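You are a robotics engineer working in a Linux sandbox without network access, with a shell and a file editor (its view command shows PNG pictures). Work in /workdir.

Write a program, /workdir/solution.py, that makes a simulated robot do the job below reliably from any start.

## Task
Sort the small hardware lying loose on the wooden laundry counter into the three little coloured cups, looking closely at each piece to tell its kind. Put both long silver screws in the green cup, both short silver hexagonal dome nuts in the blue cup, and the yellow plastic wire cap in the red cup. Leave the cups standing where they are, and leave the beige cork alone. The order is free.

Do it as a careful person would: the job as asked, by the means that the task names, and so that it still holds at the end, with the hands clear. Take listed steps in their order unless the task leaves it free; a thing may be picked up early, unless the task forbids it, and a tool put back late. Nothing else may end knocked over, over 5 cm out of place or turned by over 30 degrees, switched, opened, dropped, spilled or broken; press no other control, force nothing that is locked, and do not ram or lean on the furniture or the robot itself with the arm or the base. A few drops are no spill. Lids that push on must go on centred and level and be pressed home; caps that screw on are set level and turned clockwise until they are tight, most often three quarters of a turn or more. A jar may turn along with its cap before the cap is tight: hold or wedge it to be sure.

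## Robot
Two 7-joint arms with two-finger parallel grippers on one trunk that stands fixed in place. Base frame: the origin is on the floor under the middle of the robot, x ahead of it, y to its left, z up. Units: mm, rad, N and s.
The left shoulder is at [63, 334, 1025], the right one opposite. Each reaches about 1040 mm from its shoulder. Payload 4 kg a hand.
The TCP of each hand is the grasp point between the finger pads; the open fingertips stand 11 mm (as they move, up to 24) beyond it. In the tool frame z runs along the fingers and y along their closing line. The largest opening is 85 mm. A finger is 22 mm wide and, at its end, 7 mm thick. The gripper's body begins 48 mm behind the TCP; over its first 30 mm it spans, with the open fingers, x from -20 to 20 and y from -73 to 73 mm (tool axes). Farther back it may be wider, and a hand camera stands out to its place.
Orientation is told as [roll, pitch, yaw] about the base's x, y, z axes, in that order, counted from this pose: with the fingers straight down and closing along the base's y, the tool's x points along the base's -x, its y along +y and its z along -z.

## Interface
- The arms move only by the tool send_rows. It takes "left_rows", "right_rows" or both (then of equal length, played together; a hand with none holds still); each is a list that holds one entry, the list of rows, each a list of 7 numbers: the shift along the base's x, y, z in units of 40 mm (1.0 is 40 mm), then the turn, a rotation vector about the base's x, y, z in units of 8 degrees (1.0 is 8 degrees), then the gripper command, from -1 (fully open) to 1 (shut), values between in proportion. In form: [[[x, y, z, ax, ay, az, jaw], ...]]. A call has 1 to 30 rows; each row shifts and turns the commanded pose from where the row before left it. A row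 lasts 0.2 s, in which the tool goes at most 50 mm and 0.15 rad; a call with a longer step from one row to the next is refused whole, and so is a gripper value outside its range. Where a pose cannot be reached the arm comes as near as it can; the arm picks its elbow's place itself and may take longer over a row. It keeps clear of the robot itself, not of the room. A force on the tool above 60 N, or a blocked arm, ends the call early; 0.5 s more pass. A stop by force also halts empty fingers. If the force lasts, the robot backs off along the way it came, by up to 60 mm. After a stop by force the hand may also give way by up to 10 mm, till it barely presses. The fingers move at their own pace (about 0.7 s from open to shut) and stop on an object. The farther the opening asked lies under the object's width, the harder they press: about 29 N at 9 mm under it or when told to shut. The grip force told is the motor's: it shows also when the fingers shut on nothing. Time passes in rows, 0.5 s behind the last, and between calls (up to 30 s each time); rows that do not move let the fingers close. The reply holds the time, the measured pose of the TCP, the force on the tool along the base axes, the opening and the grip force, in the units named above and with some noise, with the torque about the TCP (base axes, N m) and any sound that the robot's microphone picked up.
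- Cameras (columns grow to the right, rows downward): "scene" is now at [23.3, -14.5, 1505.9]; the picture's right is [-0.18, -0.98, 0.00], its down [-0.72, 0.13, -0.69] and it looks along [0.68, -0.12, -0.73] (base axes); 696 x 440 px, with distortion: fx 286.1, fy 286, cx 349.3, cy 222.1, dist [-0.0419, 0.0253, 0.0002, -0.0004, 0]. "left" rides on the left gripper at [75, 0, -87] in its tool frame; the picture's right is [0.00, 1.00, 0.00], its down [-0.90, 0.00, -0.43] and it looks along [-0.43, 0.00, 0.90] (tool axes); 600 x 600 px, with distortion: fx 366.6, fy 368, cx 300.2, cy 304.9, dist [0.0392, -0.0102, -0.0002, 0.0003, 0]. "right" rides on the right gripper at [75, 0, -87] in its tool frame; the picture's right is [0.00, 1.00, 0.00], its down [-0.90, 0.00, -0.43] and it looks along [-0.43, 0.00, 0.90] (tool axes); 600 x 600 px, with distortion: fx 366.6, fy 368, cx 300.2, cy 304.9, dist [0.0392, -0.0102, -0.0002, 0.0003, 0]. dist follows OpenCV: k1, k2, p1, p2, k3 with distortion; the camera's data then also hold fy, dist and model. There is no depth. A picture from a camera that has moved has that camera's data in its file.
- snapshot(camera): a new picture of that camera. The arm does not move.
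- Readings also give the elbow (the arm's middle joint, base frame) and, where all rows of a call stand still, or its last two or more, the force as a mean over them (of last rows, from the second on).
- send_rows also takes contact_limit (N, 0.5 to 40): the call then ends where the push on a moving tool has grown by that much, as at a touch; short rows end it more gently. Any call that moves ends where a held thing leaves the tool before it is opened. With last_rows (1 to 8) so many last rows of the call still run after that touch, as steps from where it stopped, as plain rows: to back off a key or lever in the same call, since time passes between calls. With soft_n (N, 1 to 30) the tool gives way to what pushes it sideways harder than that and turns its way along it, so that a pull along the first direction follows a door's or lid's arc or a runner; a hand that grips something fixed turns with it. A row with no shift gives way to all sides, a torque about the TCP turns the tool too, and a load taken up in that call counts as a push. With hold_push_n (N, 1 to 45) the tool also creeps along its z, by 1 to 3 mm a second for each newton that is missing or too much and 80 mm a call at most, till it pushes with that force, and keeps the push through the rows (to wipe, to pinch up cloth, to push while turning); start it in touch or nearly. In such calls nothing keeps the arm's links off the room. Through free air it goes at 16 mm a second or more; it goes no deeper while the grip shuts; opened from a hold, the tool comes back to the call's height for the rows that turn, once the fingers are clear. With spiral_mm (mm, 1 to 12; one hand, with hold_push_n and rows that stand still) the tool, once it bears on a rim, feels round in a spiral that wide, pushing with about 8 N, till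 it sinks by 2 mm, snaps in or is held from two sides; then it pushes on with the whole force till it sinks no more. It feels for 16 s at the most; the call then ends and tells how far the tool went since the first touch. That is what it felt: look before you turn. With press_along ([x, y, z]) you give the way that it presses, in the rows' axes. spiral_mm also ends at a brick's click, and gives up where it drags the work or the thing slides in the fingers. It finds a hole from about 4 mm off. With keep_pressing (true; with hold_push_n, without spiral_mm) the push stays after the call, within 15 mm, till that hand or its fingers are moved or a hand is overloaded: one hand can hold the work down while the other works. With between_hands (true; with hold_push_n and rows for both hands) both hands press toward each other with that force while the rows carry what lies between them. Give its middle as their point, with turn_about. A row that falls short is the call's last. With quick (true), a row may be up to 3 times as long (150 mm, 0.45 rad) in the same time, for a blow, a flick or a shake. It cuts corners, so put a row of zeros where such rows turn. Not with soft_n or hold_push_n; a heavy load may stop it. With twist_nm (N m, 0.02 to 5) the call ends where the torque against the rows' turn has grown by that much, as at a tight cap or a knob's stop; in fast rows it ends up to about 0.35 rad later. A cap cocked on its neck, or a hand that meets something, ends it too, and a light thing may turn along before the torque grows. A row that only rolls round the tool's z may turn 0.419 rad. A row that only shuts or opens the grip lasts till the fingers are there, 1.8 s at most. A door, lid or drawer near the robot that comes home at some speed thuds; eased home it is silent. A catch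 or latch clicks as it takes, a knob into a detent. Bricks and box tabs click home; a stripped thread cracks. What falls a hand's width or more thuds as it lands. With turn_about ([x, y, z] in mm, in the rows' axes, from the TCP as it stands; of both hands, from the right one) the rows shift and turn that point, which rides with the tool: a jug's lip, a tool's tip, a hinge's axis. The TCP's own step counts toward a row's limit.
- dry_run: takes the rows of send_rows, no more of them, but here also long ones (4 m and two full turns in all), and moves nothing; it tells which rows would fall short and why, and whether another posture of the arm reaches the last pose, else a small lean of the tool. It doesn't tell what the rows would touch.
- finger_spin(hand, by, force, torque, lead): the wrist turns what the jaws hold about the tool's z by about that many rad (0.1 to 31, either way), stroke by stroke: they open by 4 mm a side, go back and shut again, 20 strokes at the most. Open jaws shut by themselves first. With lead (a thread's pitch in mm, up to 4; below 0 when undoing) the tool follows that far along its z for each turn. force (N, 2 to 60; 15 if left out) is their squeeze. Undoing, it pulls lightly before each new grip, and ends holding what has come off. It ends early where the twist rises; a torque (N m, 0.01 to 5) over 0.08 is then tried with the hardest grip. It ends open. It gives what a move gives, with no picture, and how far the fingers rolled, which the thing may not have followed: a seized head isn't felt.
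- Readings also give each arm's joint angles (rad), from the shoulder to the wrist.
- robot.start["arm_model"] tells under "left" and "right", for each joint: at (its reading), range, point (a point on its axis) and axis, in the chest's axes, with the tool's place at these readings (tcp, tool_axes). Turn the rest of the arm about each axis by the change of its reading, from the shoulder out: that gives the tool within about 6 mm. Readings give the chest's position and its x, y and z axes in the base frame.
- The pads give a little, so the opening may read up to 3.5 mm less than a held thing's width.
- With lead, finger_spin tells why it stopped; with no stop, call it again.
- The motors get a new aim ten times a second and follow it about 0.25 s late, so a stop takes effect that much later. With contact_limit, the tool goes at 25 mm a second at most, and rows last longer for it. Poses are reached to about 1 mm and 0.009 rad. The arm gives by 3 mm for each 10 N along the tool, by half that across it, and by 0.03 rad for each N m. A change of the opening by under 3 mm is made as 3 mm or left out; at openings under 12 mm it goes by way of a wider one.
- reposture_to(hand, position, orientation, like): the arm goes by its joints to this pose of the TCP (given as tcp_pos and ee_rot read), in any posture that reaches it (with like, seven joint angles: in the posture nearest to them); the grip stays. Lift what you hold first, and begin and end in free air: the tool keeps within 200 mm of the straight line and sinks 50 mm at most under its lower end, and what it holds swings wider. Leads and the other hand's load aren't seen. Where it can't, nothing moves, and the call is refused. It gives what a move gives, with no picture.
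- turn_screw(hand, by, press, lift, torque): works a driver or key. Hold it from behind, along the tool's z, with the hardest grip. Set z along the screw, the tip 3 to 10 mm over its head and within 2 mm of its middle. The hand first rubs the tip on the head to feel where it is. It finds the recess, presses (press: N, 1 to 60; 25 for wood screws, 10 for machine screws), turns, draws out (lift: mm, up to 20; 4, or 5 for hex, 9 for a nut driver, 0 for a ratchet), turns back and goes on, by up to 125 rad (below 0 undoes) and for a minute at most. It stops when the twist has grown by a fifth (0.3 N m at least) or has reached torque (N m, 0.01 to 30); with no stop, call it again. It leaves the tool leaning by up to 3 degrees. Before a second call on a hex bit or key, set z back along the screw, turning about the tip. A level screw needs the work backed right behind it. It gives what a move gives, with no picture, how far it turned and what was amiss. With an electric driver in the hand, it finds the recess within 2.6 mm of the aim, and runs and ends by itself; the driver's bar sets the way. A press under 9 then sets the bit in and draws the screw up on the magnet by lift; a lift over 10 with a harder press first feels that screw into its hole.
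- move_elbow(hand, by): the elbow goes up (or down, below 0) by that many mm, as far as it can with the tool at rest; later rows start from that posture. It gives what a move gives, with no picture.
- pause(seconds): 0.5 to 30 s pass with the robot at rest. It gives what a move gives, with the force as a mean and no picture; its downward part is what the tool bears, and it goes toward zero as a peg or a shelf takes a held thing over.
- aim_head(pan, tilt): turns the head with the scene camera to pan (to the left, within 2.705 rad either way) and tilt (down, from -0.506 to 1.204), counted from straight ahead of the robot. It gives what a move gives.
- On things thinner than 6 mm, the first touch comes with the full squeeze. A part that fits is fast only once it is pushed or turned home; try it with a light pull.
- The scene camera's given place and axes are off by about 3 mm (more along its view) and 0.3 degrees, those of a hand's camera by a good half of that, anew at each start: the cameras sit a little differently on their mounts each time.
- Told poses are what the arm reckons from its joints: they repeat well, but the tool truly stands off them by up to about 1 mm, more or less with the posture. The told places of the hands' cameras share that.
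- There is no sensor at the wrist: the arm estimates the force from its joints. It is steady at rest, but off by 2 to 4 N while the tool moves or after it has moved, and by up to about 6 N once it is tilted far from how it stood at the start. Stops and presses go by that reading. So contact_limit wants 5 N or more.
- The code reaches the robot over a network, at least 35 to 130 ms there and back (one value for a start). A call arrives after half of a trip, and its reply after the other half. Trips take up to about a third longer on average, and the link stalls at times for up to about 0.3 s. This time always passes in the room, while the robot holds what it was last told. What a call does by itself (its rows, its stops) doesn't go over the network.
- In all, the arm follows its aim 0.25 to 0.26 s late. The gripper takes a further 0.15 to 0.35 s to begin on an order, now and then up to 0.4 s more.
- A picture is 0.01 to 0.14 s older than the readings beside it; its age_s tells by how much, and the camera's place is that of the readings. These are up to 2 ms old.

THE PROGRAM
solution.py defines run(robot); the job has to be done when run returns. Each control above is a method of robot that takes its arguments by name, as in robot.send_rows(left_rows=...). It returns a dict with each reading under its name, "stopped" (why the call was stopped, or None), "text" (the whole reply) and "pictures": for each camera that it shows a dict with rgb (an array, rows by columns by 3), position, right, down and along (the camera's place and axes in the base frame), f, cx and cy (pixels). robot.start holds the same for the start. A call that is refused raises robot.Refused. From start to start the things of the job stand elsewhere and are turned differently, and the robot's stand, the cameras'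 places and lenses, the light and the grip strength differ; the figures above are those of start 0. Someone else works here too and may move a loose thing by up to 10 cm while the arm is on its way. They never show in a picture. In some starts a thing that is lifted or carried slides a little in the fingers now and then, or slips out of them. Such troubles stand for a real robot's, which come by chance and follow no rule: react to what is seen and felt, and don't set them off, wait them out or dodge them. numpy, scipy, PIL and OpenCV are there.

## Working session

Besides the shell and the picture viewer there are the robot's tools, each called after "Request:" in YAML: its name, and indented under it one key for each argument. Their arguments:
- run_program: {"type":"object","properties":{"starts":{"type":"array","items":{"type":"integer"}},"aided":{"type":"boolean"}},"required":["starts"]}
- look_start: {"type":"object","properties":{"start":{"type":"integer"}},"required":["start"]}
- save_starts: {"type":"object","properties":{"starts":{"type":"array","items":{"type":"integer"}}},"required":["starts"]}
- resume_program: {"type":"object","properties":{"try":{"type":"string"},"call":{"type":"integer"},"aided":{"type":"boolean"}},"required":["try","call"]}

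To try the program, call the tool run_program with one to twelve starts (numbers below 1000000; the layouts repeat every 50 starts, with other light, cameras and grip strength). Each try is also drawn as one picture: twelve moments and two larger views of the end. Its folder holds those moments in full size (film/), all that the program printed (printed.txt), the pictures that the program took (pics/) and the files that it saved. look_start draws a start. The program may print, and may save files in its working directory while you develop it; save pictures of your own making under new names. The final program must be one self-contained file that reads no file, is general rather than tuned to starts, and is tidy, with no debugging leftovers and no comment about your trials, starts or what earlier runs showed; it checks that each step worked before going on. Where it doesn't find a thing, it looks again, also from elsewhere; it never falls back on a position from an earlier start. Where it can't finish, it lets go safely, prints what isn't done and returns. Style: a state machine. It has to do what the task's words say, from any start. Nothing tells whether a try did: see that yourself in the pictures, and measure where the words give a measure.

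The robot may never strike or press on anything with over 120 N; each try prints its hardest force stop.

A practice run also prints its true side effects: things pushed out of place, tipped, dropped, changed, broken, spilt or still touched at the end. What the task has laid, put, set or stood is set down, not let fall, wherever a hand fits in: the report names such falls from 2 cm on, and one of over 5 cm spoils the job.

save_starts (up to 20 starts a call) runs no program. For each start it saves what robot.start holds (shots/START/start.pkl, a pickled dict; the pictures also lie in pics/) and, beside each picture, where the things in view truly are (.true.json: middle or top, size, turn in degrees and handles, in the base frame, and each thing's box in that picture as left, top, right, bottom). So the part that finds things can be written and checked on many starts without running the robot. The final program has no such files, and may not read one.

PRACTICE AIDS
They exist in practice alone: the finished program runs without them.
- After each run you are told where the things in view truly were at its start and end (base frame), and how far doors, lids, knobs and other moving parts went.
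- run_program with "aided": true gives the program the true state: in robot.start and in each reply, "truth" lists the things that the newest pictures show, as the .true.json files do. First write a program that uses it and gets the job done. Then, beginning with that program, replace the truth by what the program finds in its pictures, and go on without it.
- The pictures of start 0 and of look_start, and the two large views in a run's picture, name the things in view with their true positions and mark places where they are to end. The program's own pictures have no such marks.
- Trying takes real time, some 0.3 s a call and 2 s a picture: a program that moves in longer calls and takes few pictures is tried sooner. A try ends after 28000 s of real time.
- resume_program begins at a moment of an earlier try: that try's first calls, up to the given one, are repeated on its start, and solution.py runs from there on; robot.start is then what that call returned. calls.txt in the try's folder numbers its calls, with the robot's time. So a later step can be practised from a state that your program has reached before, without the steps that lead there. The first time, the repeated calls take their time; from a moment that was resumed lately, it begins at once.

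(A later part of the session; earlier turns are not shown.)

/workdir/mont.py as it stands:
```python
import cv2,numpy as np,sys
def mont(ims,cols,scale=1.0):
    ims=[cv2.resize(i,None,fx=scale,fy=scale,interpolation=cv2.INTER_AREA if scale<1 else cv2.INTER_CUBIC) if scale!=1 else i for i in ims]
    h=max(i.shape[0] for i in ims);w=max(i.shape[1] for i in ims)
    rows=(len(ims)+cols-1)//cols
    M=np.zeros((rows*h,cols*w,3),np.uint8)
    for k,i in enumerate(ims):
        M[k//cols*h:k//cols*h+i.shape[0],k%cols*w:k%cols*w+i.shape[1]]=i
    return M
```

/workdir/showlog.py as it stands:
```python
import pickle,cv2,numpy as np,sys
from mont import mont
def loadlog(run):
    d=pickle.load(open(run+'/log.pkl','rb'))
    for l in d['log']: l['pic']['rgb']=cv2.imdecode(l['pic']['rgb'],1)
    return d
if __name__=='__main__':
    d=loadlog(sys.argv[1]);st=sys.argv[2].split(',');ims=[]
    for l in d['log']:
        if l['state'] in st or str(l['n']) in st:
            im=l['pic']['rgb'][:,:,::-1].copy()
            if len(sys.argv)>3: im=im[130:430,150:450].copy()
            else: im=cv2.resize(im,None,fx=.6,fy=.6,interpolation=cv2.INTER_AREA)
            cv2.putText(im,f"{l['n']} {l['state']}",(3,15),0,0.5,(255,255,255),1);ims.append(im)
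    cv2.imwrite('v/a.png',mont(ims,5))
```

Request:
run_program:
  starts: [100,101,102,103,104,105,106,107,108,109]
  aided: true

```text
start 100: the program ran to its end; ended at 270 s after 146 calls; force stops 0; side effects: none; picture: runs/029_start100/film.png
truly, at the start (base frame, mm): wood screw middle [631.0, -159.0, 903.0], turned 159.0 degrees; muffin cup middle [702.0, -233.0, 916.0], turned -17.0 degrees; wood screw middle [582.0, 19.0, 903.0], turned 167.0 degrees; cap nut middle [565.0, -258.0, 906.0], turned -146.0 degrees; muffin cup middle [817.0, -170.0, 916.0], turned 142.0 degrees; cap nut middle [683.0, -73.0, 906.0], turned -150.0 degrees; wire cap middle [611.0, -223.0, 911.0], turned 112.0 degrees; muffin cup middle [765.0, 18.0, 916.0], turned 160.0 degrees; shelf pin middle [383.0, -600.0, 1217.0], turned 177.0 degrees; cap nut middle [315.0, -600.0, 1155.0], turned -177.0 degrees; felt pad middle [383.0, -600.0, 1283.0], turned 178.0 degrees; felt pad middle [315.0, -600.0, 1283.0], turned 177.0 degrees; shelf pins drawer middle [349.0, -622.0, 1229.0], slid to 0.0 (shut 0.0, open 100.0); nuts drawer middle [349.0, -622.0, 1162.0], slid to 0.0 (shut 0.0, open 100.0); felt pad middle [349.0, -618.0, 1283.0], turned 179.0 degrees; felt pads drawer middle [349.0, -622.0, 1295.0], slid to 0.0 (shut 0.0, open 100.0)
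truly, at the end (base frame, mm): muffin cup middle [702.0, -233.0, 916.0], turned -17.0 degrees; wood screw middle [703.0, -233.0, 910.0], turned 98.0 degrees; muffin cup middle [817.0, -170.0, 916.0], turned 142.0 degrees; wire cap middle [772.0, 22.0, 915.0], turned 122.0 degrees; muffin cup middle [765.0, 18.0, 916.0], turned 160.0 degrees; shelf pin middle [315.0, -600.0, 1217.0], turned 176.0 degrees; cap nut middle [315.0, -600.0, 1155.0], turned -177.0 degrees; door bumper middle [264.0, -600.0, 1153.0], turned 177.0 degrees; felt pad middle [383.0, -600.0, 1283.0], turned 178.0 degrees; shelf pins drawer middle [349.0, -622.0, 1229.0], slid to 0.0 (shut 0.0, open 100.0); nuts drawer middle [349.0, -622.0, 1162.0], slid to 0.0 (shut 0.0, open 100.0); wire caps drawer middle [230.0, -622.0, 1229.0], slid to 0.0 (shut 0.0, open 100.0); felt pads drawer middle [349.0, -622.0, 1295.0], slid to 0.0 (shut 0.0, open 100.0); bumpers drawer middle [230.0, -622.0, 1162.0], slid to 0.0 (shut 0.0, open 100.0); screws drawer middle [349.0, -622.0, 1362.0], slid to 0.0 (shut 0.0, open 100.0); magnets drawer middle [112.0, -623.0, 1162.0], slid to 0.0 (shut 0.0, open 100.0)
truly, parts that move: shelf pins drawer slides from 0 (shut) to 100 (open) mm: 0 at the start, 0 to 0 on the way, 0 at the end; nuts drawer slides from 0 (shut) to 100 (open) mm: 0 at the start, 0 to 0 on the way, 0 at the end; felt pads drawer slides from 0 (shut) to 100 (open) mm: 0 at the start, 0 to 0 on the way, 0 at the end; wire caps drawer slides from 0 (shut) to 100 (open) mm: 0 at the start, 0 to 0 on the way, 0 at the end; left minus contact slides from 0 (shut) to 4 (open) mm: -0 at the start, -0 to -0 on the way, -0 at the end; right minus contact slides from 0 (shut) to 4 (open) mm: -0 at the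 start, -0 to -0 on the way, -0 at the end; peg drawer slides from 0 (shut) to 450 (open) mm: 0 at the start, 0 to 0 on the way, 0 at the end; iron heat dial turns from 0 (shut) to 270 (open) degrees: 0 at the start, 0 to 0 on the way, 0 at the end

start 101: the program ran to its end; ended at 263 s after 150 calls; force stops 0; side effects: none; picture: runs/029_start101/film.png
truly, at the start (base frame, mm): wood screw middle [520.0, -294.0, 903.0], turned -63.0 degrees; muffin cup middle [598.0, -237.0, 916.0], turned 34.0 degrees; wood screw middle [627.0, -46.0, 903.0], turned -18.0 degrees; cap nut middle [704.0, -244.0, 906.0], turned -16.0 degrees; muffin cup middle [638.0, -116.0, 916.0], turned 92.0 degrees; cap nut middle [681.0, -11.0, 906.0], turned 22.0 degrees; wire cap middle [492.0, -55.0, 911.0], turned -74.0 degrees; muffin cup middle [602.0, 68.0, 916.0], turned 141.0 degrees; cap nut middle [315.0, -600.0, 1155.0], turned -177.0 degrees; shelf pin middle [383.0, -600.0, 1217.0], turned 177.0 degrees; cork middle [587.0, 180.0, 915.0], turned 90.0 degrees; door bumper middle [264.0, -600.0, 1153.0], turned 177.0 degrees; felt pad middle [383.0, -600.0, 1283.0], turned 178.0 degrees; nuts drawer middle [349.0, -622.0, 1162.0], slid to 0.0 (shut 0.0, open 100.0); shelf pin middle [349.0, -618.0, 1217.0], turned 175.0 degrees; empty root soda can middle [560.0, -510.0, 961.0], turned 120.0 degrees
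truly, at the end (base frame, mm): wood screw middle [601.0, -231.0, 913.0], turned -100.0 degrees; muffin cup middle [598.0, -237.0, 916.0], turned 34.0 degrees; cap nut middle [646.0, -108.0, 911.0], turned -52.0 degrees; muffin cup middle [638.0, -116.0, 916.0], turned 93.0 degrees; cap nut middle [633.0, -119.0, 910.0], turned -10.0 degrees; wire cap middle [604.0, 68.0, 915.0], turned -56.0 degrees; muffin cup middle [602.0, 68.0, 916.0], turned 141.0 degrees; shelf pin middle [315.0, -600.0, 1217.0], turned 176.0 degrees; cap nut middle [315.0, -600.0, 1155.0], turned -177.0 degrees; shelf pin middle [383.0, -600.0, 1217.0], turned 177.0 degrees; door bumper middle [264.0, -600.0, 1153.0], turned 177.0 degrees; felt pad middle [383.0, -600.0, 1283.0], turned 178.0 degrees; shelf pins drawer middle [349.0, -622.0, 1229.0], slid to 0.0 (shut 0.0, open 100.0); nuts drawer middle [349.0, -622.0, 1162.0], slid to 0.0 (shut 0.0, open 100.0); wire caps drawer middle [230.0, -622.0, 1229.0], slid to 0.0 (shut 0.0, open 100.0); felt pads drawer middle [349.0, -622.0, 1295.0], slid to 0.0 (shut 0.0, open 100.0)
truly, parts that move: nuts drawer slides from 0 (shut) to 100 (open) mm: 0 at the start, 0 to 0 on the way, 0 at the end; shelf pins drawer slides from 0 (shut) to 100 (open) mm: 0 at the start, 0 to 0 on the way, 0 at the end; wire caps drawer slides from 0 (shut) to 100 (open) mm: 0 at the start, 0 to 0 on the way, 0 at the end; felt pads drawer slides from 0 (shut) to 100 (open) mm: 0 at the start, 0 to 0 on the way, 0 at the end; bumpers drawer slides from 0 (shut) to 100 (open) mm: 0 at the start, 0 to 0 on the way, 0 at the end; left minus contact slides from 0 (shut) to 4 (open) mm: -0 at the start, -0 to -0 on the way, -0 at the end; right minus contact slides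 from 0 (shut) to 4 (open) mm: -0 at the start, -0 to -0 on the way, -0 at the end; peg drawer slides from 0 (shut) to 450 (open) mm: 0 at the start, 0 to 0 on the way, 0 at the end

start 102: the program ran to its end; ended at 258 s after 148 calls; force stops 0; side effects: none; picture: runs/029_start102/film.png
truly, at the start (base frame, mm): wood screw middle [581.0, -89.0, 903.0], turned 4.0 degrees; muffin cup middle [664.0, -141.0, 916.0], turned 18.0 degrees; wood screw middle [504.0, -330.0, 903.0], turned 130.0 degrees; cap nut middle [608.0, -390.0, 906.0], turned -178.0 degrees; muffin cup middle [745.0, -47.0, 916.0], turned 169.0 degrees; cap nut middle [514.0, 205.0, 906.0], turned -4.0 degrees; wire cap middle [551.0, -115.0, 911.0], turned -34.0 degrees; muffin cup middle [632.0, 70.0, 916.0], turned -131.0 degrees; cork middle [602.0, 180.0, 915.0], turned 90.0 degrees; shelf pin middle [315.0, -600.0, 1217.0], turned 176.0 degrees; felt pad middle [315.0, -600.0, 1283.0], turned 177.0 degrees; shelf pin middle [383.0, -600.0, 1217.0], turned 177.0 degrees; cap nut middle [315.0, -600.0, 1155.0], turned -177.0 degrees; felt pad middle [383.0, -600.0, 1283.0], turned 178.0 degrees; door bumper middle [264.0, -600.0, 1153.0], turned 177.0 degrees; felt pad middle [349.0, -618.0, 1283.0], turned 179.0 degrees
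truly, at the end (base frame, mm): muffin cup middle [664.0, -141.0, 916.0], turned 18.0 degrees; cap nut middle [755.0, -53.0, 913.0], turned 145.0 degrees; muffin cup middle [745.0, -47.0, 916.0], turned 169.0 degrees; cap nut middle [742.0, -42.0, 910.0], turned -4.0 degrees; wire cap middle [642.0, 81.0, 916.0], turned -35.0 degrees; muffin cup middle [632.0, 70.0, 916.0], turned -131.0 degrees; shelf pin middle [315.0, -600.0, 1217.0], turned 176.0 degrees; cap nut middle [315.0, -600.0, 1155.0], turned -177.0 degrees; shelf pin middle [383.0, -600.0, 1217.0], turned 177.0 degrees; door bumper middle [264.0, -600.0, 1153.0], turned 177.0 degrees; felt pad middle [383.0, -600.0, 1283.0], turned 178.0 degrees; shelf pins drawer middle [349.0, -623.0, 1229.0], slid to 0.0 (shut 0.0, open 100.0); nuts drawer middle [349.0, -623.0, 1162.0], slid to 0.0 (shut 0.0, open 100.0); wire caps drawer middle [230.0, -623.0, 1229.0], slid to 0.0 (shut 0.0, open 100.0); felt pads drawer middle [349.0, -623.0, 1295.0], slid to 0.0 (shut 0.0, open 100.0); bumpers drawer middle [230.0, -623.0, 1162.0], slid to 0.0 (shut 0.0, open 100.0)
truly, parts that move: shelf pins drawer slides from 0 (shut) to 100 (open) mm: 0 at the start, 0 to 0 on the way, 0 at the end; nuts drawer slides from 0 (shut) to 100 (open) mm: 0 at the start, 0 to 0 on the way, 0 at the end; wire caps drawer slides from 0 (shut) to 100 (open) mm: 0 at the start, 0 to 0 on the way, 0 at the end; felt pads drawer slides from 0 (shut) to 100 (open) mm: 0 at the start, 0 to 0 on the way, 0 at the end; left minus contact slides from 0 (shut) to 4 (open) mm: -0 at the start, -0 to -0 on the way, -0 at the end; right minus contact slides from 0 (shut) to 4 (open) mm: -0 at the start, -0 to -0 on the way, -0 at the end;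 peg drawer slides from 0 (shut) to 450 (open) mm: 0 at the start, 0 to 0 on the way, 0 at the end; iron heat dial turns from 0 (shut) to 270 (open) degrees: 0 at the start, 0 to 0 on the way, 0 at the end

start 103: the program ran to its end; ended at 255 s after 146 calls; force stops 0; side effects: none; picture: runs/029_start103/film.png
truly, at the start (base frame, mm): wood screw middle [527.0, -230.0, 903.0], turned -101.0 degrees; muffin cup middle [807.0, -361.0, 916.0], turned -15.0 degrees; wood screw middle [474.0, 5.0, 903.0], turned 63.0 degrees; cap nut middle [718.0, -420.0, 906.0], turned -120.0 degrees; muffin cup middle [823.0, -157.0, 916.0], turned 170.0 degrees; cap nut middle [794.0, 50.0, 906.0], turned 18.0 degrees; wire cap middle [710.0, -150.0, 911.0], turned -66.0 degrees; muffin cup middle [624.0, -91.0, 916.0], turned -80.0 degrees; shelf pin middle [383.0, -600.0, 1217.0], turned 177.0 degrees; cap nut middle [315.0, -600.0, 1155.0], turned -177.0 degrees; door bumper middle [264.0, -600.0, 1153.0], turned 177.0 degrees; felt pad middle [383.0, -600.0, 1283.0], turned 178.0 degrees; nuts drawer middle [349.0, -622.0, 1162.0], slid to 0.0 (shut 0.0, open 100.0); felt pad middle [315.0, -600.0, 1283.0], turned 177.0 degrees; shelf pins drawer middle [349.0, -622.0, 1229.0], slid to 0.0 (shut 0.0, open 100.0); felt pad middle [349.0, -618.0, 1283.0], turned 179.0 degrees
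truly, at the end (base frame, mm): muffin cup middle [807.0, -361.0, 916.0], turned -15.0 degrees; wood screw middle [809.0, -366.0, 910.0], turned 124.0 degrees; muffin cup middle [823.0, -156.0, 916.0], turned 170.0 degrees; wire cap middle [625.0, -90.0, 915.0], turned -70.0 degrees; muffin cup middle [624.0, -91.0, 916.0], turned -80.0 degrees; cap nut middle [315.0, -600.0, 1155.0], turned -177.0 degrees; door bumper middle [264.0, -600.0, 1153.0], turned 177.0 degrees; felt pad middle [383.0, -600.0, 1283.0], turned 178.0 degrees; shelf pins drawer middle [349.0, -622.0, 1229.0], slid to 0.0 (shut 0.0, open 100.0); felt pad middle [349.0, -618.0, 1283.0], turned 179.0 degrees; nuts drawer middle [349.0, -622.0, 1162.0], slid to 0.0 (shut 0.0, open 100.0); wire caps drawer middle [230.0, -622.0, 1229.0], slid to 0.0 (shut 0.0, open 100.0); felt pads drawer middle [349.0, -622.0, 1295.0], slid to 0.0 (shut 0.0, open 100.0); bumpers drawer middle [230.0, -622.0, 1162.0], slid to 0.0 (shut 0.0, open 100.0); screws drawer middle [349.0, -622.0, 1362.0], slid to 0.0 (shut 0.0, open 100.0); magnets drawer middle [112.0, -623.0, 1162.0], slid to 0.0 (shut 0.0, open 100.0)
truly, parts that move: nuts drawer slides from 0 (shut) to 100 (open) mm: 0 at the start, 0 to 0 on the way, 0 at the end; shelf pins drawer slides from 0 (shut) to 100 (open) mm: 0 at the start, 0 to 0 on the way, 0 at the end; wire caps drawer slides from 0 (shut) to 100 (open) mm: 0 at the start, 0 to 0 on the way, 0 at the end; felt pads drawer slides from 0 (shut) to 100 (open) mm: 0 at the start, 0 to 0 on the way, 0 at the end; bumpers drawer slides from 0 (shut) to 100 (open) mm: 0 at the start, 0 to 0 on the way, 0 at the end; left minus contact slides from 0 (shut) to 4 (open) mm: -0 at the start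, -0 to -0 on the way, -0 at the end; right minus contact slides from 0 (shut) to 4 (open) mm: -0 at the start, -0 to -0 on the way, -0 at the end; peg drawer slides from 0 (shut) to 450 (open) mm: 0 at the start, 0 to 0 on the way, 0 at the end

start 104: the program ran to its end; ended at 237 s after 146 calls; force stops 0; side effects: none; picture: runs/029_start104/film.png
truly, at the start (base frame, mm): wood screw middle [474.0, -342.0, 903.0], turned 83.0 degrees; muffin cup middle [596.0, -240.0, 916.0], turned 38.0 degrees; wood screw middle [504.0, -204.0, 903.0], turned 110.0 degrees; cap nut middle [552.0, -89.0, 906.0], turned 59.0 degrees; muffin cup middle [808.0, -175.0, 916.0], turned 149.0 degrees; cap nut middle [479.0, 163.0, 906.0], turned 159.0 degrees; wire cap middle [512.0, 225.0, 911.0], turned -106.0 degrees; muffin cup middle [644.0, -2.0, 916.0], turned 70.0 degrees; door bumper middle [264.0, -600.0, 1153.0], turned 177.0 degrees; cork middle [608.0, 180.0, 915.0], turned 90.0 degrees; nuts drawer middle [349.0, -622.0, 1162.0], slid to 0.0 (shut 0.0, open 100.0); felt pad middle [383.0, -600.0, 1283.0], turned 178.0 degrees; empty root soda can middle [560.0, -510.0, 961.0], turned 120.0 degrees; shelf pins drawer middle [349.0, -622.0, 1229.0], slid to 0.0 (shut 0.0, open 100.0); felt pad middle [349.0, -618.0, 1283.0], turned 179.0 degrees; bumpers drawer middle [230.0, -622.0, 1162.0], slid to 0.0 (shut 0.0, open 100.0)
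truly, at the end (base frame, mm): muffin cup middle [596.0, -240.0, 916.0], turned 38.0 degrees; wood screw middle [597.0, -240.0, 911.0], turned 98.0 degrees; cap nut middle [820.0, -182.0, 914.0], turned -12.0 degrees; muffin cup middle [808.0, -175.0, 916.0], turned 149.0 degrees; wire cap middle [645.0, -3.0, 915.0], turned -110.0 degrees; muffin cup middle [644.0, -2.0, 916.0], turned 70.0 degrees; cap nut middle [315.0, -600.0, 1155.0], turned -177.0 degrees; felt pad middle [315.0, -600.0, 1283.0], turned 177.0 degrees; felt pad middle [383.0, -600.0, 1283.0], turned 178.0 degrees; shelf pins drawer middle [349.0, -622.0, 1229.0], slid to 0.0 (shut 0.0, open 100.0); felt pad middle [349.0, -618.0, 1283.0], turned 179.0 degrees; nuts drawer middle [349.0, -622.0, 1162.0], slid to 0.0 (shut 0.0, open 100.0); wire caps drawer middle [230.0, -622.0, 1229.0], slid to 0.0 (shut 0.0, open 100.0); felt pads drawer middle [349.0, -622.0, 1295.0], slid to 0.0 (shut 0.0, open 100.0); bumpers drawer middle [230.0, -622.0, 1162.0], slid to 0.0 (shut 0.0, open 100.0); knobs drawer middle [230.0, -622.0, 1295.0], slid to 0.0 (shut 0.0, open 100.0)
truly, parts that move: nuts drawer slides from 0 (shut) to 100 (open) mm: 0 at the start, 0 to 0 on the way, 0 at the end; shelf pins drawer slides from 0 (shut) to 100 (open) mm: 0 at the start, 0 to 0 on the way, 0 at the end; bumpers drawer slides from 0 (shut) to 100 (open) mm: 0 at the start, 0 to 0 on the way, 0 at the end; felt pads drawer slides from 0 (shut) to 100 (open) mm: 0 at the start, 0 to 0 on the way, 0 at the end; wire caps drawer slides from 0 (shut) to 100 (open) mm: 0 at the start, 0 to 0 on the way, 0 at the end; left minus contact slides from 0 (shut) to 4 (open) mm: -0 at the start, -0 to -0 on the way, -0 at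 the end; right minus contact slides from 0 (shut) to 4 (open) mm: -0 at the start, -0 to -0 on the way, -0 at the end; peg drawer slides from 0 (shut) to 450 (open) mm: 0 at the start, 0 to 0 on the way, 0 at the end

start 105: the program ran to its end; ended at 279 s after 156 calls; force stops 0; side effects: none; picture: runs/029_start105/film.png
truly, at the start (base frame, mm): wood screw middle [703.0, -199.0, 903.0], turned 59.0 degrees; muffin cup middle [627.0, -145.0, 916.0], turned 36.0 degrees; wood screw middle [710.0, -21.0, 903.0], turned 82.0 degrees; cap nut middle [534.0, -113.0, 906.0], turned -45.0 degrees; muffin cup middle [845.0, -79.0, 916.0], turned 134.0 degrees; cap nut middle [758.0, -51.0, 906.0], turned 137.0 degrees; wire cap middle [806.0, 69.0, 911.0], turned -170.0 degrees; muffin cup middle [729.0, 90.0, 916.0], turned -95.0 degrees; cork middle [740.0, 180.0, 915.0], turned 90.0 degrees; shelf pin middle [383.0, -600.0, 1217.0], turned 177.0 degrees; cap nut middle [315.0, -600.0, 1155.0], turned -177.0 degrees; felt pad middle [383.0, -600.0, 1283.0], turned 178.0 degrees; tumble dryer start button middle [484.0, 365.0, 760.0], slid to -0.0 (shut 0.0, open 2.0)
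truly, at the end (base frame, mm): muffin cup middle [627.0, -145.0, 916.0], turned 36.0 degrees; cap nut middle [860.0, -75.0, 918.0], turned 169.0 degrees; muffin cup middle [845.0, -79.0, 916.0], turned 134.0 degrees; cap nut middle [850.0, -81.0, 910.0], turned -159.0 degrees; wire cap middle [657.0, 113.0, 915.0], turned -174.0 degrees; muffin cup middle [660.0, 112.0, 916.0], turned -105.0 degrees; shelf pin middle [383.0, -600.0, 1217.0], turned 177.0 degrees; shelf pins drawer middle [349.0, -623.0, 1229.0], slid to 0.0 (shut 0.0, open 100.0); nuts drawer middle [349.0, -623.0, 1162.0], slid to 0.0 (shut 0.0, open 100.0); felt pads drawer middle [349.0, -623.0, 1295.0], slid to 0.0 (shut 0.0, open 100.0); magnets drawer middle [111.0, -623.0, 1162.0], slid to 0.0 (shut 0.0, open 100.0); empty root soda can middle [560.0, -510.0, 961.0], turned 120.0 degrees; wednesday morning slider middle [272.0, -681.0, 935.0], slid to 0.0 (shut 0.0, open 42.0); empty lime fizz can middle [560.0, -600.0, 961.0], turned 90.0 degrees; tuesday evening slider middle [170.0, -681.0, 967.0], slid to 0.0 (shut 0.0, open 42.0)
truly, parts that move: tumble dryer start button slides from 0 (shut) to 2 (open) mm: -0 at the start, -0 to -0 on the way, -0 at the end; shelf pins drawer slides from 0 (shut) to 100 (open) mm: 0 at the start, 0 to 0 on the way, 0 at the end; nuts drawer slides from 0 (shut) to 100 (open) mm: 0 at the start, 0 to 0 on the way, 0 at the end; felt pads drawer slides from 0 (shut) to 100 (open) mm: 0 at the start, 0 to 0 on the way, 0 at the end; bumpers drawer slides from 0 (shut) to 100 (open) mm: 0 at the start, 0 to 0 on the way, 0 at the end; wednesday morning slider slides from 0 (shut) to 42 (open) mm: 0 at the start, 0 to 0 on the way, 0 at the end; left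 minus contact slides from 0 (shut) to 4 (open) mm: -0 at the start, -0 to -0 on the way, -0 at the end; right minus contact slides from 0 (shut) to 4 (open) mm: -0 at the start, -0 to -0 on the way, -0 at the end

start 106: the program ran to its end; ended at 270 s after 150 calls; force stops 0; side effects: none; picture: runs/029_start106/film.png
truly, at the start (base frame, mm): wood screw middle [607.0, -245.0, 903.0], turned 24.0 degrees; muffin cup middle [758.0, -238.0, 916.0], turned 153.0 degrees; wood screw middle [607.0, -153.0, 903.0], turned 117.0 degrees; cap nut middle [705.0, -406.0, 906.0], turned -112.0 degrees; muffin cup middle [827.0, -117.0, 916.0], turned 120.0 degrees; cap nut middle [609.0, 159.0, 906.0], turned 145.0 degrees; wire cap middle [593.0, 77.0, 911.0], turned 116.0 degrees; muffin cup middle [701.0, 45.0, 916.0], turned 119.0 degrees; empty root soda can middle [560.0, -510.0, 961.0], turned 120.0 degrees; cap nut middle [315.0, -600.0, 1155.0], turned -177.0 degrees; cork middle [660.0, 238.0, 915.0], turned 90.0 degrees; shelf pin middle [315.0, -600.0, 1217.0], turned 176.0 degrees; felt pad middle [383.0, -600.0, 1283.0], turned 178.0 degrees; nuts drawer middle [349.0, -622.0, 1162.0], slid to 0.0 (shut 0.0, open 100.0); shelf pins drawer middle [349.0, -622.0, 1229.0], slid to 0.0 (shut 0.0, open 100.0); felt pads drawer middle [349.0, -622.0, 1295.0], slid to 0.0 (shut 0.0, open 100.0)
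truly, at the end (base frame, mm): muffin cup middle [758.0, -238.0, 916.0], turned 153.0 degrees; wood screw middle [759.0, -236.0, 911.0], turned 100.0 degrees; muffin cup middle [827.0, -116.0, 916.0], turned 120.0 degrees; cap nut middle [832.0, -121.0, 910.0], turned 137.0 degrees; wire cap middle [713.0, 39.0, 917.0], turned 116.0 degrees; muffin cup middle [701.0, 45.0, 916.0], turned 119.0 degrees; shelf pin middle [315.0, -600.0, 1217.0], turned 176.0 degrees; cap nut middle [315.0, -600.0, 1155.0], turned -177.0 degrees; shelf pin middle [383.0, -600.0, 1217.0], turned 177.0 degrees; felt pad middle [383.0, -600.0, 1283.0], turned 178.0 degrees; shelf pins drawer middle [349.0, -622.0, 1229.0], slid to 0.0 (shut 0.0, open 100.0); nuts drawer middle [349.0, -622.0, 1162.0], slid to 0.0 (shut 0.0, open 100.0); wire caps drawer middle [230.0, -622.0, 1229.0], slid to 0.0 (shut 0.0, open 100.0); felt pads drawer middle [349.0, -622.0, 1295.0], slid to 0.0 (shut 0.0, open 100.0); bumpers drawer middle [230.0, -622.0, 1162.0], slid to 0.0 (shut 0.0, open 100.0); screws drawer middle [349.0, -622.0, 1362.0], slid to 0.0 (shut 0.0, open 100.0)
truly, parts that move: nuts drawer slides from 0 (shut) to 100 (open) mm: 0 at the start, 0 to 0 on the way, 0 at the end; shelf pins drawer slides from 0 (shut) to 100 (open) mm: 0 at the start, 0 to 0 on the way, 0 at the end; felt pads drawer slides from 0 (shut) to 100 (open) mm: 0 at the start, 0 to 0 on the way, 0 at the end; bumpers drawer slides from 0 (shut) to 100 (open) mm: 0 at the start, 0 to 0 on the way, 0 at the end; wire caps drawer slides from 0 (shut) to 100 (open) mm: 0 at the start, 0 to 0 on the way, 0 at the end; left minus contact slides from 0 (shut) to 4 (open) mm: -0 at the start, -0 to -0 on the way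, -0 at the end; right minus contact slides from 0 (shut) to 4 (open) mm: -0 at the start, -0 to -0 on the way, -0 at the end; peg drawer slides from 0 (shut) to 450 (open) mm: 0 at the start, 0 to 0 on the way, 0 at the end

start 107: the program ran to its end; ended at 259 s after 146 calls; force stops 0; side effects: none; picture: runs/029_start107/film.png
truly, at the start (base frame, mm): wood screw middle [566.0, -169.0, 903.0], turned 44.0 degrees; muffin cup middle [714.0, -267.0, 916.0], turned 98.0 degrees; wood screw middle [600.0, -231.0, 903.0], turned -80.0 degrees; cap nut middle [746.0, -462.0, 906.0], turned -38.0 degrees; muffin cup middle [734.0, -163.0, 916.0], turned 172.0 degrees; cap nut middle [760.0, 54.0, 906.0], turned 41.0 degrees; wire cap middle [735.0, -17.0, 911.0], turned -150.0 degrees; muffin cup middle [676.0, 15.0, 916.0], turned 101.0 degrees; cap nut middle [365.0, -650.0, 1155.0], turned -177.0 degrees; door bumper middle [314.0, -650.0, 1153.0], turned 177.0 degrees; shelf pin middle [433.0, -650.0, 1217.0], turned 177.0 degrees; felt pad middle [365.0, -650.0, 1283.0], turned 177.0 degrees; spare drawer knob middle [314.0, -650.0, 1292.0], turned 175.0 degrees; felt pad middle [433.0, -650.0, 1283.0], turned 178.0 degrees; door bumper middle [246.0, -650.0, 1153.0], turned 178.0 degrees; wire cap middle [246.0, -650.0, 1226.0], turned -179.0 degrees
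truly, at the end (base frame, mm): wood screw middle [716.0, -266.0, 911.0], turned 95.0 degrees; muffin cup middle [716.0, -266.0, 916.0], turned 96.0 degrees; wood screw middle [718.0, -264.0, 918.0], turned -83.0 degrees; cap nut middle [742.0, -162.0, 913.0], turned -9.0 degrees; muffin cup middle [734.0, -163.0, 916.0], turned 172.0 degrees; cap nut middle [726.0, -163.0, 910.0], turned 47.0 degrees; wire cap middle [623.0, -50.0, 915.0], turned -161.0 degrees; muffin cup middle [623.0, -51.0, 916.0], turned 95.0 degrees; shelf pins drawer middle [399.0, -672.0, 1229.0], slid to 0.0 (shut 0.0, open 100.0); nuts drawer middle [399.0, -672.0, 1162.0], slid to 0.0 (shut 0.0, open 100.0); empty root soda can middle [610.0, -560.0, 961.0], turned 120.0 degrees
truly, parts that move: wire caps drawer slides from 0 (shut) to 100 (open) mm: 0 at the start, 0 to 0 on the way, 0 at the end; shelf pins drawer slides from 0 (shut) to 100 (open) mm: 0 at the start, 0 to 0 on the way, 0 at the end; nuts drawer slides from 0 (shut) to 100 (open) mm: 0 at the start, 0 to 0 on the way, 0 at the end; left minus contact slides from 0 (shut) to 4 (open) mm: -0 at the start, -0 to -0 on the way, -0 at the end; right minus contact slides from 0 (shut) to 4 (open) mm: -0 at the start, -0 to -0 on the way, -0 at the end; peg drawer slides from 0 (shut) to 450 (open) mm: 0 at the start, 0 to 0 on the way, 0 at the end; iron heat dial turns from 0 (shut) to 270 (open) degrees: 0 at the start, 0 to 0 on the way, 0 at the end; tumble dryer start button slides from 0 (shut) to 2 (open) mm: -0 at the start, -0 to -0 on the way, -0 at the end

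start 108: the program ran to its end; ended at 271 s after 150 calls; force stops 0; side effects: none; picture: runs/029_start108/film.png
truly, at the start (base frame, mm): wood screw middle [755.0, -108.0, 903.0], turned 9.0 degrees; muffin cup middle [851.0, -327.0, 916.0], turned -113.0 degrees; wood screw middle [653.0, -75.0, 903.0], turned 145.0 degrees; cap nut middle [788.0, -376.0, 906.0], turned -15.0 degrees; muffin cup middle [861.0, -180.0, 916.0], turned -158.0 degrees; cap nut middle [672.0, 99.0, 906.0], turned 40.0 degrees; wire cap middle [688.0, 135.0, 911.0], turned -155.0 degrees; muffin cup middle [835.0, -59.0, 916.0], turned 167.0 degrees; cork middle [776.0, 180.0, 915.0], turned 90.0 degrees; tumble dryer start button middle [484.0, 365.0, 760.0], slid to -0.0 (shut 0.0, open 2.0)
truly, at the end (base frame, mm): muffin cup middle [851.0, -327.0, 916.0], turned -113.0 degrees; muffin cup middle [861.0, -180.0, 916.0], turned -158.0 degrees; cap nut middle [865.0, -175.0, 910.0], turned 24.0 degrees; wire cap middle [844.0, -61.0, 915.0], turned -170.0 degrees; muffin cup middle [835.0, -59.0, 916.0], turned 167.0 degrees; cap nut middle [315.0, -600.0, 1155.0], turned -177.0 degrees; felt pad middle [315.0, -600.0, 1283.0], turned 177.0 degrees; felt pad middle [383.0, -600.0, 1283.0], turned 178.0 degrees; shelf pins drawer middle [349.0, -622.0, 1229.0], slid to 0.0 (shut 0.0, open 100.0); felt pad middle [349.0, -618.0, 1283.0], turned 179.0 degrees; nuts drawer middle [349.0, -622.0, 1162.0], slid to 0.0 (shut 0.0, open 100.0); door bumper middle [196.0, -600.0, 1153.0], turned 178.0 degrees; wire caps drawer middle [230.0, -622.0, 1229.0], slid to 0.0 (shut 0.0, open 100.0); felt pads drawer middle [349.0, -622.0, 1295.0], slid to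 0.0 (shut 0.0, open 100.0); bumpers drawer middle [230.0, -622.0, 1162.0], slid to 0.0 (shut 0.0, open 100.0); knobs drawer middle [230.0, -622.0, 1295.0], slid to 0.0 (shut 0.0, open 100.0)
truly, parts that move: tumble dryer start button slides from 0 (shut) to 2 (open) mm: -0 at the start, -0 to -0 on the way, -0 at the end; shelf pins drawer slides from 0 (shut) to 100 (open) mm: 0 at the start, 0 to 0 on the way, 0 at the end; nuts drawer slides from 0 (shut) to 100 (open) mm: 0 at the start, 0 to 0 on the way, 0 at the end; wire caps drawer slides from 0 (shut) to 100 (open) mm: 0 at the start, 0 to 0 on the way, 0 at the end; felt pads drawer slides from 0 (shut) to 100 (open) mm: 0 at the start, 0 to 0 on the way, 0 at the end; bumpers drawer slides from 0 (shut) to 100 (open) mm: 0 at the start, 0 to 0 on the way, 0 at the end; knobs drawer slides from 0 (shut) to 100 (open) mm: 0 at the start, 0 to 0 on the way, 0 at the end; monday morning slider slides from 0 (shut) to 42 (open) mm: 42 at the start, 42 to 42 on the way, 42 at the end

start 109: the program ran to its end; ended at 259 s after 146 calls; force stops 0; side effects: none; picture: runs/029_start109/film.png
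truly, at the start (base frame, mm): wood screw middle [656.0, -358.0, 903.0], turned 96.0 degrees; muffin cup middle [759.0, -357.0, 916.0], turned 172.0 degrees; wood screw middle [613.0, -45.0, 903.0], turned 81.0 degrees; cap nut middle [514.0, -188.0, 906.0], turned -23.0 degrees; muffin cup middle [771.0, -158.0, 916.0], turned 53.0 degrees; cap nut middle [766.0, 122.0, 906.0], turned -120.0 degrees; wire cap middle [590.0, 93.0, 911.0], turned 82.0 degrees; muffin cup middle [720.0, -55.0, 916.0], turned 16.0 degrees; spare drawer knob middle [264.0, -600.0, 1292.0], turned 175.0 degrees; wire cap middle [196.0, -600.0, 1226.0], turned -179.0 degrees; shelf pins drawer middle [349.0, -623.0, 1229.0], slid to 0.0 (shut 0.0, open 100.0); nuts drawer middle [349.0, -623.0, 1162.0], slid to 0.0 (shut 0.0, open 100.0); felt pads drawer middle [349.0, -623.0, 1295.0], slid to 0.0 (shut 0.0, open 100.0)
truly, at the end (base frame, mm): muffin cup middle [759.0, -357.0, 916.0], turned 172.0 degrees; muffin cup middle [771.0, -157.0, 916.0], turned 52.0 degrees; cap nut middle [781.0, -158.0, 910.0], turned -157.0 degrees; muffin cup middle [720.0, -55.0, 916.0], turned 16.0 degrees; cap nut middle [315.0, -600.0, 1155.0], turned -177.0 degrees; felt pad middle [315.0, -600.0, 1283.0], turned 177.0 degrees; felt pad middle [383.0, -600.0, 1283.0], turned 178.0 degrees; shelf pins drawer middle [349.0, -623.0, 1229.0], slid to 0.0 (shut 0.0, open 100.0); felt pad middle [349.0, -618.0, 1283.0], turned 179.0 degrees; nuts drawer middle [349.0, -623.0, 1162.0], slid to 0.0 (shut 0.0, open 100.0); door bumper middle [196.0, -600.0, 1153.0], turned 178.0 degrees; wire caps drawer middle [230.0, -623.0, 1229.0], slid to 0.0 (shut 0.0, open 100.0); felt pads drawer middle [349.0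, -623.0, 1295.0], slid to 0.0 (shut 0.0, open 100.0); bumpers drawer middle [230.0, -623.0, 1162.0], slid to 0.0 (shut 0.0, open 100.0); knobs drawer middle [230.0, -623.0, 1295.0], slid to 0.0 (shut 0.0, open 100.0); screws drawer middle [349.0, -623.0, 1362.0], slid to 0.0 (shut 0.0, open 100.0)
truly, parts that move: shelf pins drawer slides from 0 (shut) to 100 (open) mm: 0 at the start, 0 to 0 on the way, 0 at the end; nuts drawer slides from 0 (shut) to 100 (open) mm: 0 at the start, 0 to 0 on the way, 0 at the end; felt pads drawer slides from 0 (shut) to 100 (open) mm: 0 at the start, 0 to 0 on the way, 0 at the end; wire caps drawer slides from 0 (shut) to 100 (open) mm: 0 at the start, 0 to 0 on the way, 0 at the end; bumpers drawer slides from 0 (shut) to 100 (open) mm: 0 at the start, 0 to 0 on the way, 0 at the end; left minus contact slides from 0 (shut) to 4 (open) mm: -0 at the start, -0 to -0 on the way, -0 at the end; right minus contact slides from 0 (shut) to 4 (open) mm: -0 at the start, -0 to -0 on the way, -0 at the end; peg drawer slides from 0 (shut) to 450 (open) mm: 0 at the start, 0 to 0 on the way, 0 at the end
```

```bash
cd /workdir && python3 chk.py 'runs/029*'; grep -l "via gate\|CRASH" runs/029*/printed.txt
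```

```text
== 029_start100 falls [11.7, 17.6, 12.3, 14.8, 18.5] tries 5 search 0 carry 5 setdown 0 norefine 0 areas ['153', '226', '376', '100', '316']
     in cups [[('screw', 7, 13), ('screw', 1, 10)], [('nut', 14, 16), ('nut', 3, 10)], [('cap', 8, 15)]]
== 029_start101 falls [16.1, 12.0, 13.6, 16.1, 11.5] tries 5 search 0 carry 5 setdown 0 norefine 0 areas ['232', '198', '107', '373', '306']
     in cups [[('nut', 11, 11), ('nut', 5, 10)], [('screw', 6, 13), ('screw', 0, 11)], [('cap', 2, 15)]]
== 029_start102 falls [18.1, 10.3, 12.5, 13.0, 18.2] tries 5 search 0 carry 6 setdown 0 norefine 0 areas ['210', '175', '226', '359', '356']
     in cups [[('nut', 11, 13), ('nut', 5, 10)], [('screw', 1, 7), ('screw', 5, 12)], [('cap', 14, 16)]]
== 029_start103 falls [13.5, 15.6, 12.5, 13.4, 19.0] tries 5 search 0 carry 5 setdown 0 norefine 0 areas ['244', '193', '100', '279', '466']
     in cups [[('nut', 8, 10), ('nut', 7, 10)], [('screw', 4, 12), ('screw', 5, 10)], [('cap', 1, 15)]]
== 029_start104 falls [12.0, 16.7, 17.9, 13.0, 12.3] tries 5 search 0 carry 5 setdown 0 norefine 0 areas ['91', '221', '296', '184', '383']
     in cups [[('cap', 1, 15)], [('nut', 13, 14), ('nut', 3, 10)], [('screw', 7, 12), ('screw', 1, 11)]]
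== 029_start105 falls [11.6, 16.1, 21.0, 12.3, 12.4] tries 6 search 0 carry 5 setdown 0 norefine 0 areas ['161', '224', '307', '259', '97']
     moved 29 APPROACH muffin cup [660. 112. 916.] 0 by 72.0
     in cups [[('screw', 8, 11), ('screw', 0, 7)], [('nut', 15, 18), ('nut', 5, 10)], [('cap', 3, 15)]]
== 029_start106 falls [17.4, 12.5, 13.3, 13.1, 19.9] tries 5 search 0 carry 5 setdown 0 norefine 0 areas ['243', '240', '161', '248', '377']
     in cups [[('nut', 12, 11), ('nut', 7, 10)], [('cap', 13, 17)], [('screw', 3, 18), ('screw', 2, 11)]]
== 029_start107 falls [15.3, 12.2, 11.6, 10.7, 15.7] tries 5 search 0 carry 5 setdown 0 norefine 0 areas ['207', '99', '179', '203', '322']
     moved 31 APPROACH muffin cup [623. -51. 916.] 0 by 85.0
     moved 90 RELEASE muffin cup [ 716. -267.  917.] 5 by 2.0
     in cups [[('nut', 8, 13), ('nut', 8, 10)], [('cap', 1, 15)], [('screw', 0, 11), ('screw', 2, 18)]]
== 029_start108 falls [12.2, 15.1, 18.1, 14.8, 19.1] tries 5 search 0 carry 5 setdown 0 norefine 0 areas ['111', '213', '149', '197', '320']
     in cups [[('cap', 9, 15)], [('nut', 13, 14), ('nut', 6, 10)], [('screw', 3, 15), ('screw', 3, 10)]]
== 029_start109 falls [17.7, 14.1, 13.2, 19.0, 14.7] tries 5 search 0 carry 5 setdown 0 norefine 0 areas ['241', '97', '158', '328', '305']
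     in cups [[('nut', 6, 11), ('nut', 10, 10)], [('cap', 4, 15)], [('screw', 5, 12), ('screw', 3, 9)]]
```

```bash
cd /workdir && S='s/ q\[.*el\[[^]]*\]//'; sed -E "$S" runs/029_start107/printed.txt | awk '/^STATE GRASP 7[0-9]/,/^STATE CHOOSE/' | cut -c1-150; python3 - <<'P'
from showlog import *
d=loadlog('runs/029_start107')
for l in d['log']:
    if 74<l['n']<97: print(l['n'],l['state'],[(t['name'][-5:],t['centre'],t['tilt'],t['yaw']) for t in l['truth'] if t['name'] in('wood screw','muffin cup') and t['centre'][1]<-165])
P
python3 showlog.py runs/029_start107 78,79,86,87,88,90,93,96 c
```

```text
STATE GRASP 79 screw[ 564.7 -168. ]
  #80 send t160.2 r [562.5, -166.4, 956.8] w22.4 F[-0.3, 0.3, 0.2]  
  #81 send t162.0 r [563.2, -166.6, 928.0] w22.4 F[-0.2, 0.1, -0.5]  
  #82 send t163.6 r [563.8, -166.2, 924.1] w22.4 F[0.0, -0.6, 1.4] stopped in row 5 (right hand): the force on the tool changed by as much as was aske
   touch [ 0.79 -0.06  0.1  -0.   -0.   -0.  ]
  #83 send t164.4 r [563.8, -166.1, 924.1] w22.4 F[0.2, -0.5, 0.8]  
  #84 send t166.3 r [562.7, -167.0, 924.6] w4.8 F[0.2, -0.4, 0.0]  
  #85 send t167.5 r [563.9, -165.7, 967.4] w4.8 F[-1.2, 0.5, 0.6]  
STATE CARRY 85 screw[ 564.7 -168. ]
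  #86 send t171.1 r [713.5, -265.0, 968.1] w4.8 F[-0.6, -0.4, -0.1]  
   cup [ 0.  -0.5] 0.72 cost 1.5
STATE RELEASE 87 screw[ 564.7 -168. ]
  #88 send t172.4 r [713.9, -266.2, 968.7] w4.8 F[-0.2, -0.9, -0.6]  
  #89 send t174.2 r [714.2, -266.3, 940.3] w4.8 F[-1.2, -0.2, 0.4]  
   release [ 713.71 -266.13  917.02    0.1     0.      0.  ] [ 0.54 -0.19 -0.72 -0.01  0.   -0.  ] load [ 1.  -1.1 11.6]
  #91 send t175.8 r [714.1, -266.3, 940.9] w12.8 F[-1.0, -0.1, 0.5]  
  #92 send t177.0 r [713.5, -266.1, 968.5] w12.8 F[-1.6, -0.5, -0.2]  
STATE CONFIRM 93 screw[ 564.7 -168. ]
  #94 send t179.4 r [683.3, -268.7, 1068.2] w12.8 F[-0.3, -0.6, -0.5]  
  #95 send t181.4 r [664.4, -265.7, 1068.6] w85.2 F[-0.6, 0.0, -0.2]  
   area 179.25 before 0.0
STATE CHOOSE 96 screw[ 564.7 -168. ]
76 INSPECT_PIECE [('screw', [566.0, -169.0, 903.0], 4, 44.0), ('n cup', [714.0, -267.0, 916.0], 0, 98.0), ('screw', [600.0, -231.0, 903.0], 4, -80.0)]
79 APPROACH [('screw', [566.0, -169.0, 903.0], 4, 44.0), ('n cup', [714.0, -267.0, 916.0], 0, 98.0), ('screw', [600.0, -231.0, 903.0], 4, -80.0)]
87 CARRY [('screw', [717.0, -264.0, 946.0], 11, 96.0), ('n cup', [714.0, -267.0, 916.0], 0, 98.0), ('screw', [600.0, -231.0, 903.0], 4, -80.0)]
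90 RELEASE [('screw', [718.0, -266.0, 918.0], 11, 96.0), ('n cup', [716.0, -267.0, 917.0], 5, 98.0), ('screw', [600.0, -231.0, 903.0], 4, -80.0)]
93 RELEASE [('screw', [716.0, -266.0, 911.0], 9, 95.0), ('n cup', [716.0, -266.0, 916.0], 0, 96.0), ('screw', [600.0, -231.0, 903.0], 4, -80.0)]
96 CONFIRM [('screw', [716.0, -266.0, 911.0], 9, 95.0), ('n cup', [716.0, -266.0, 916.0], 0, 96.0), ('screw', [600.0, -231.0, 903.0], 4, -80.0)]
```

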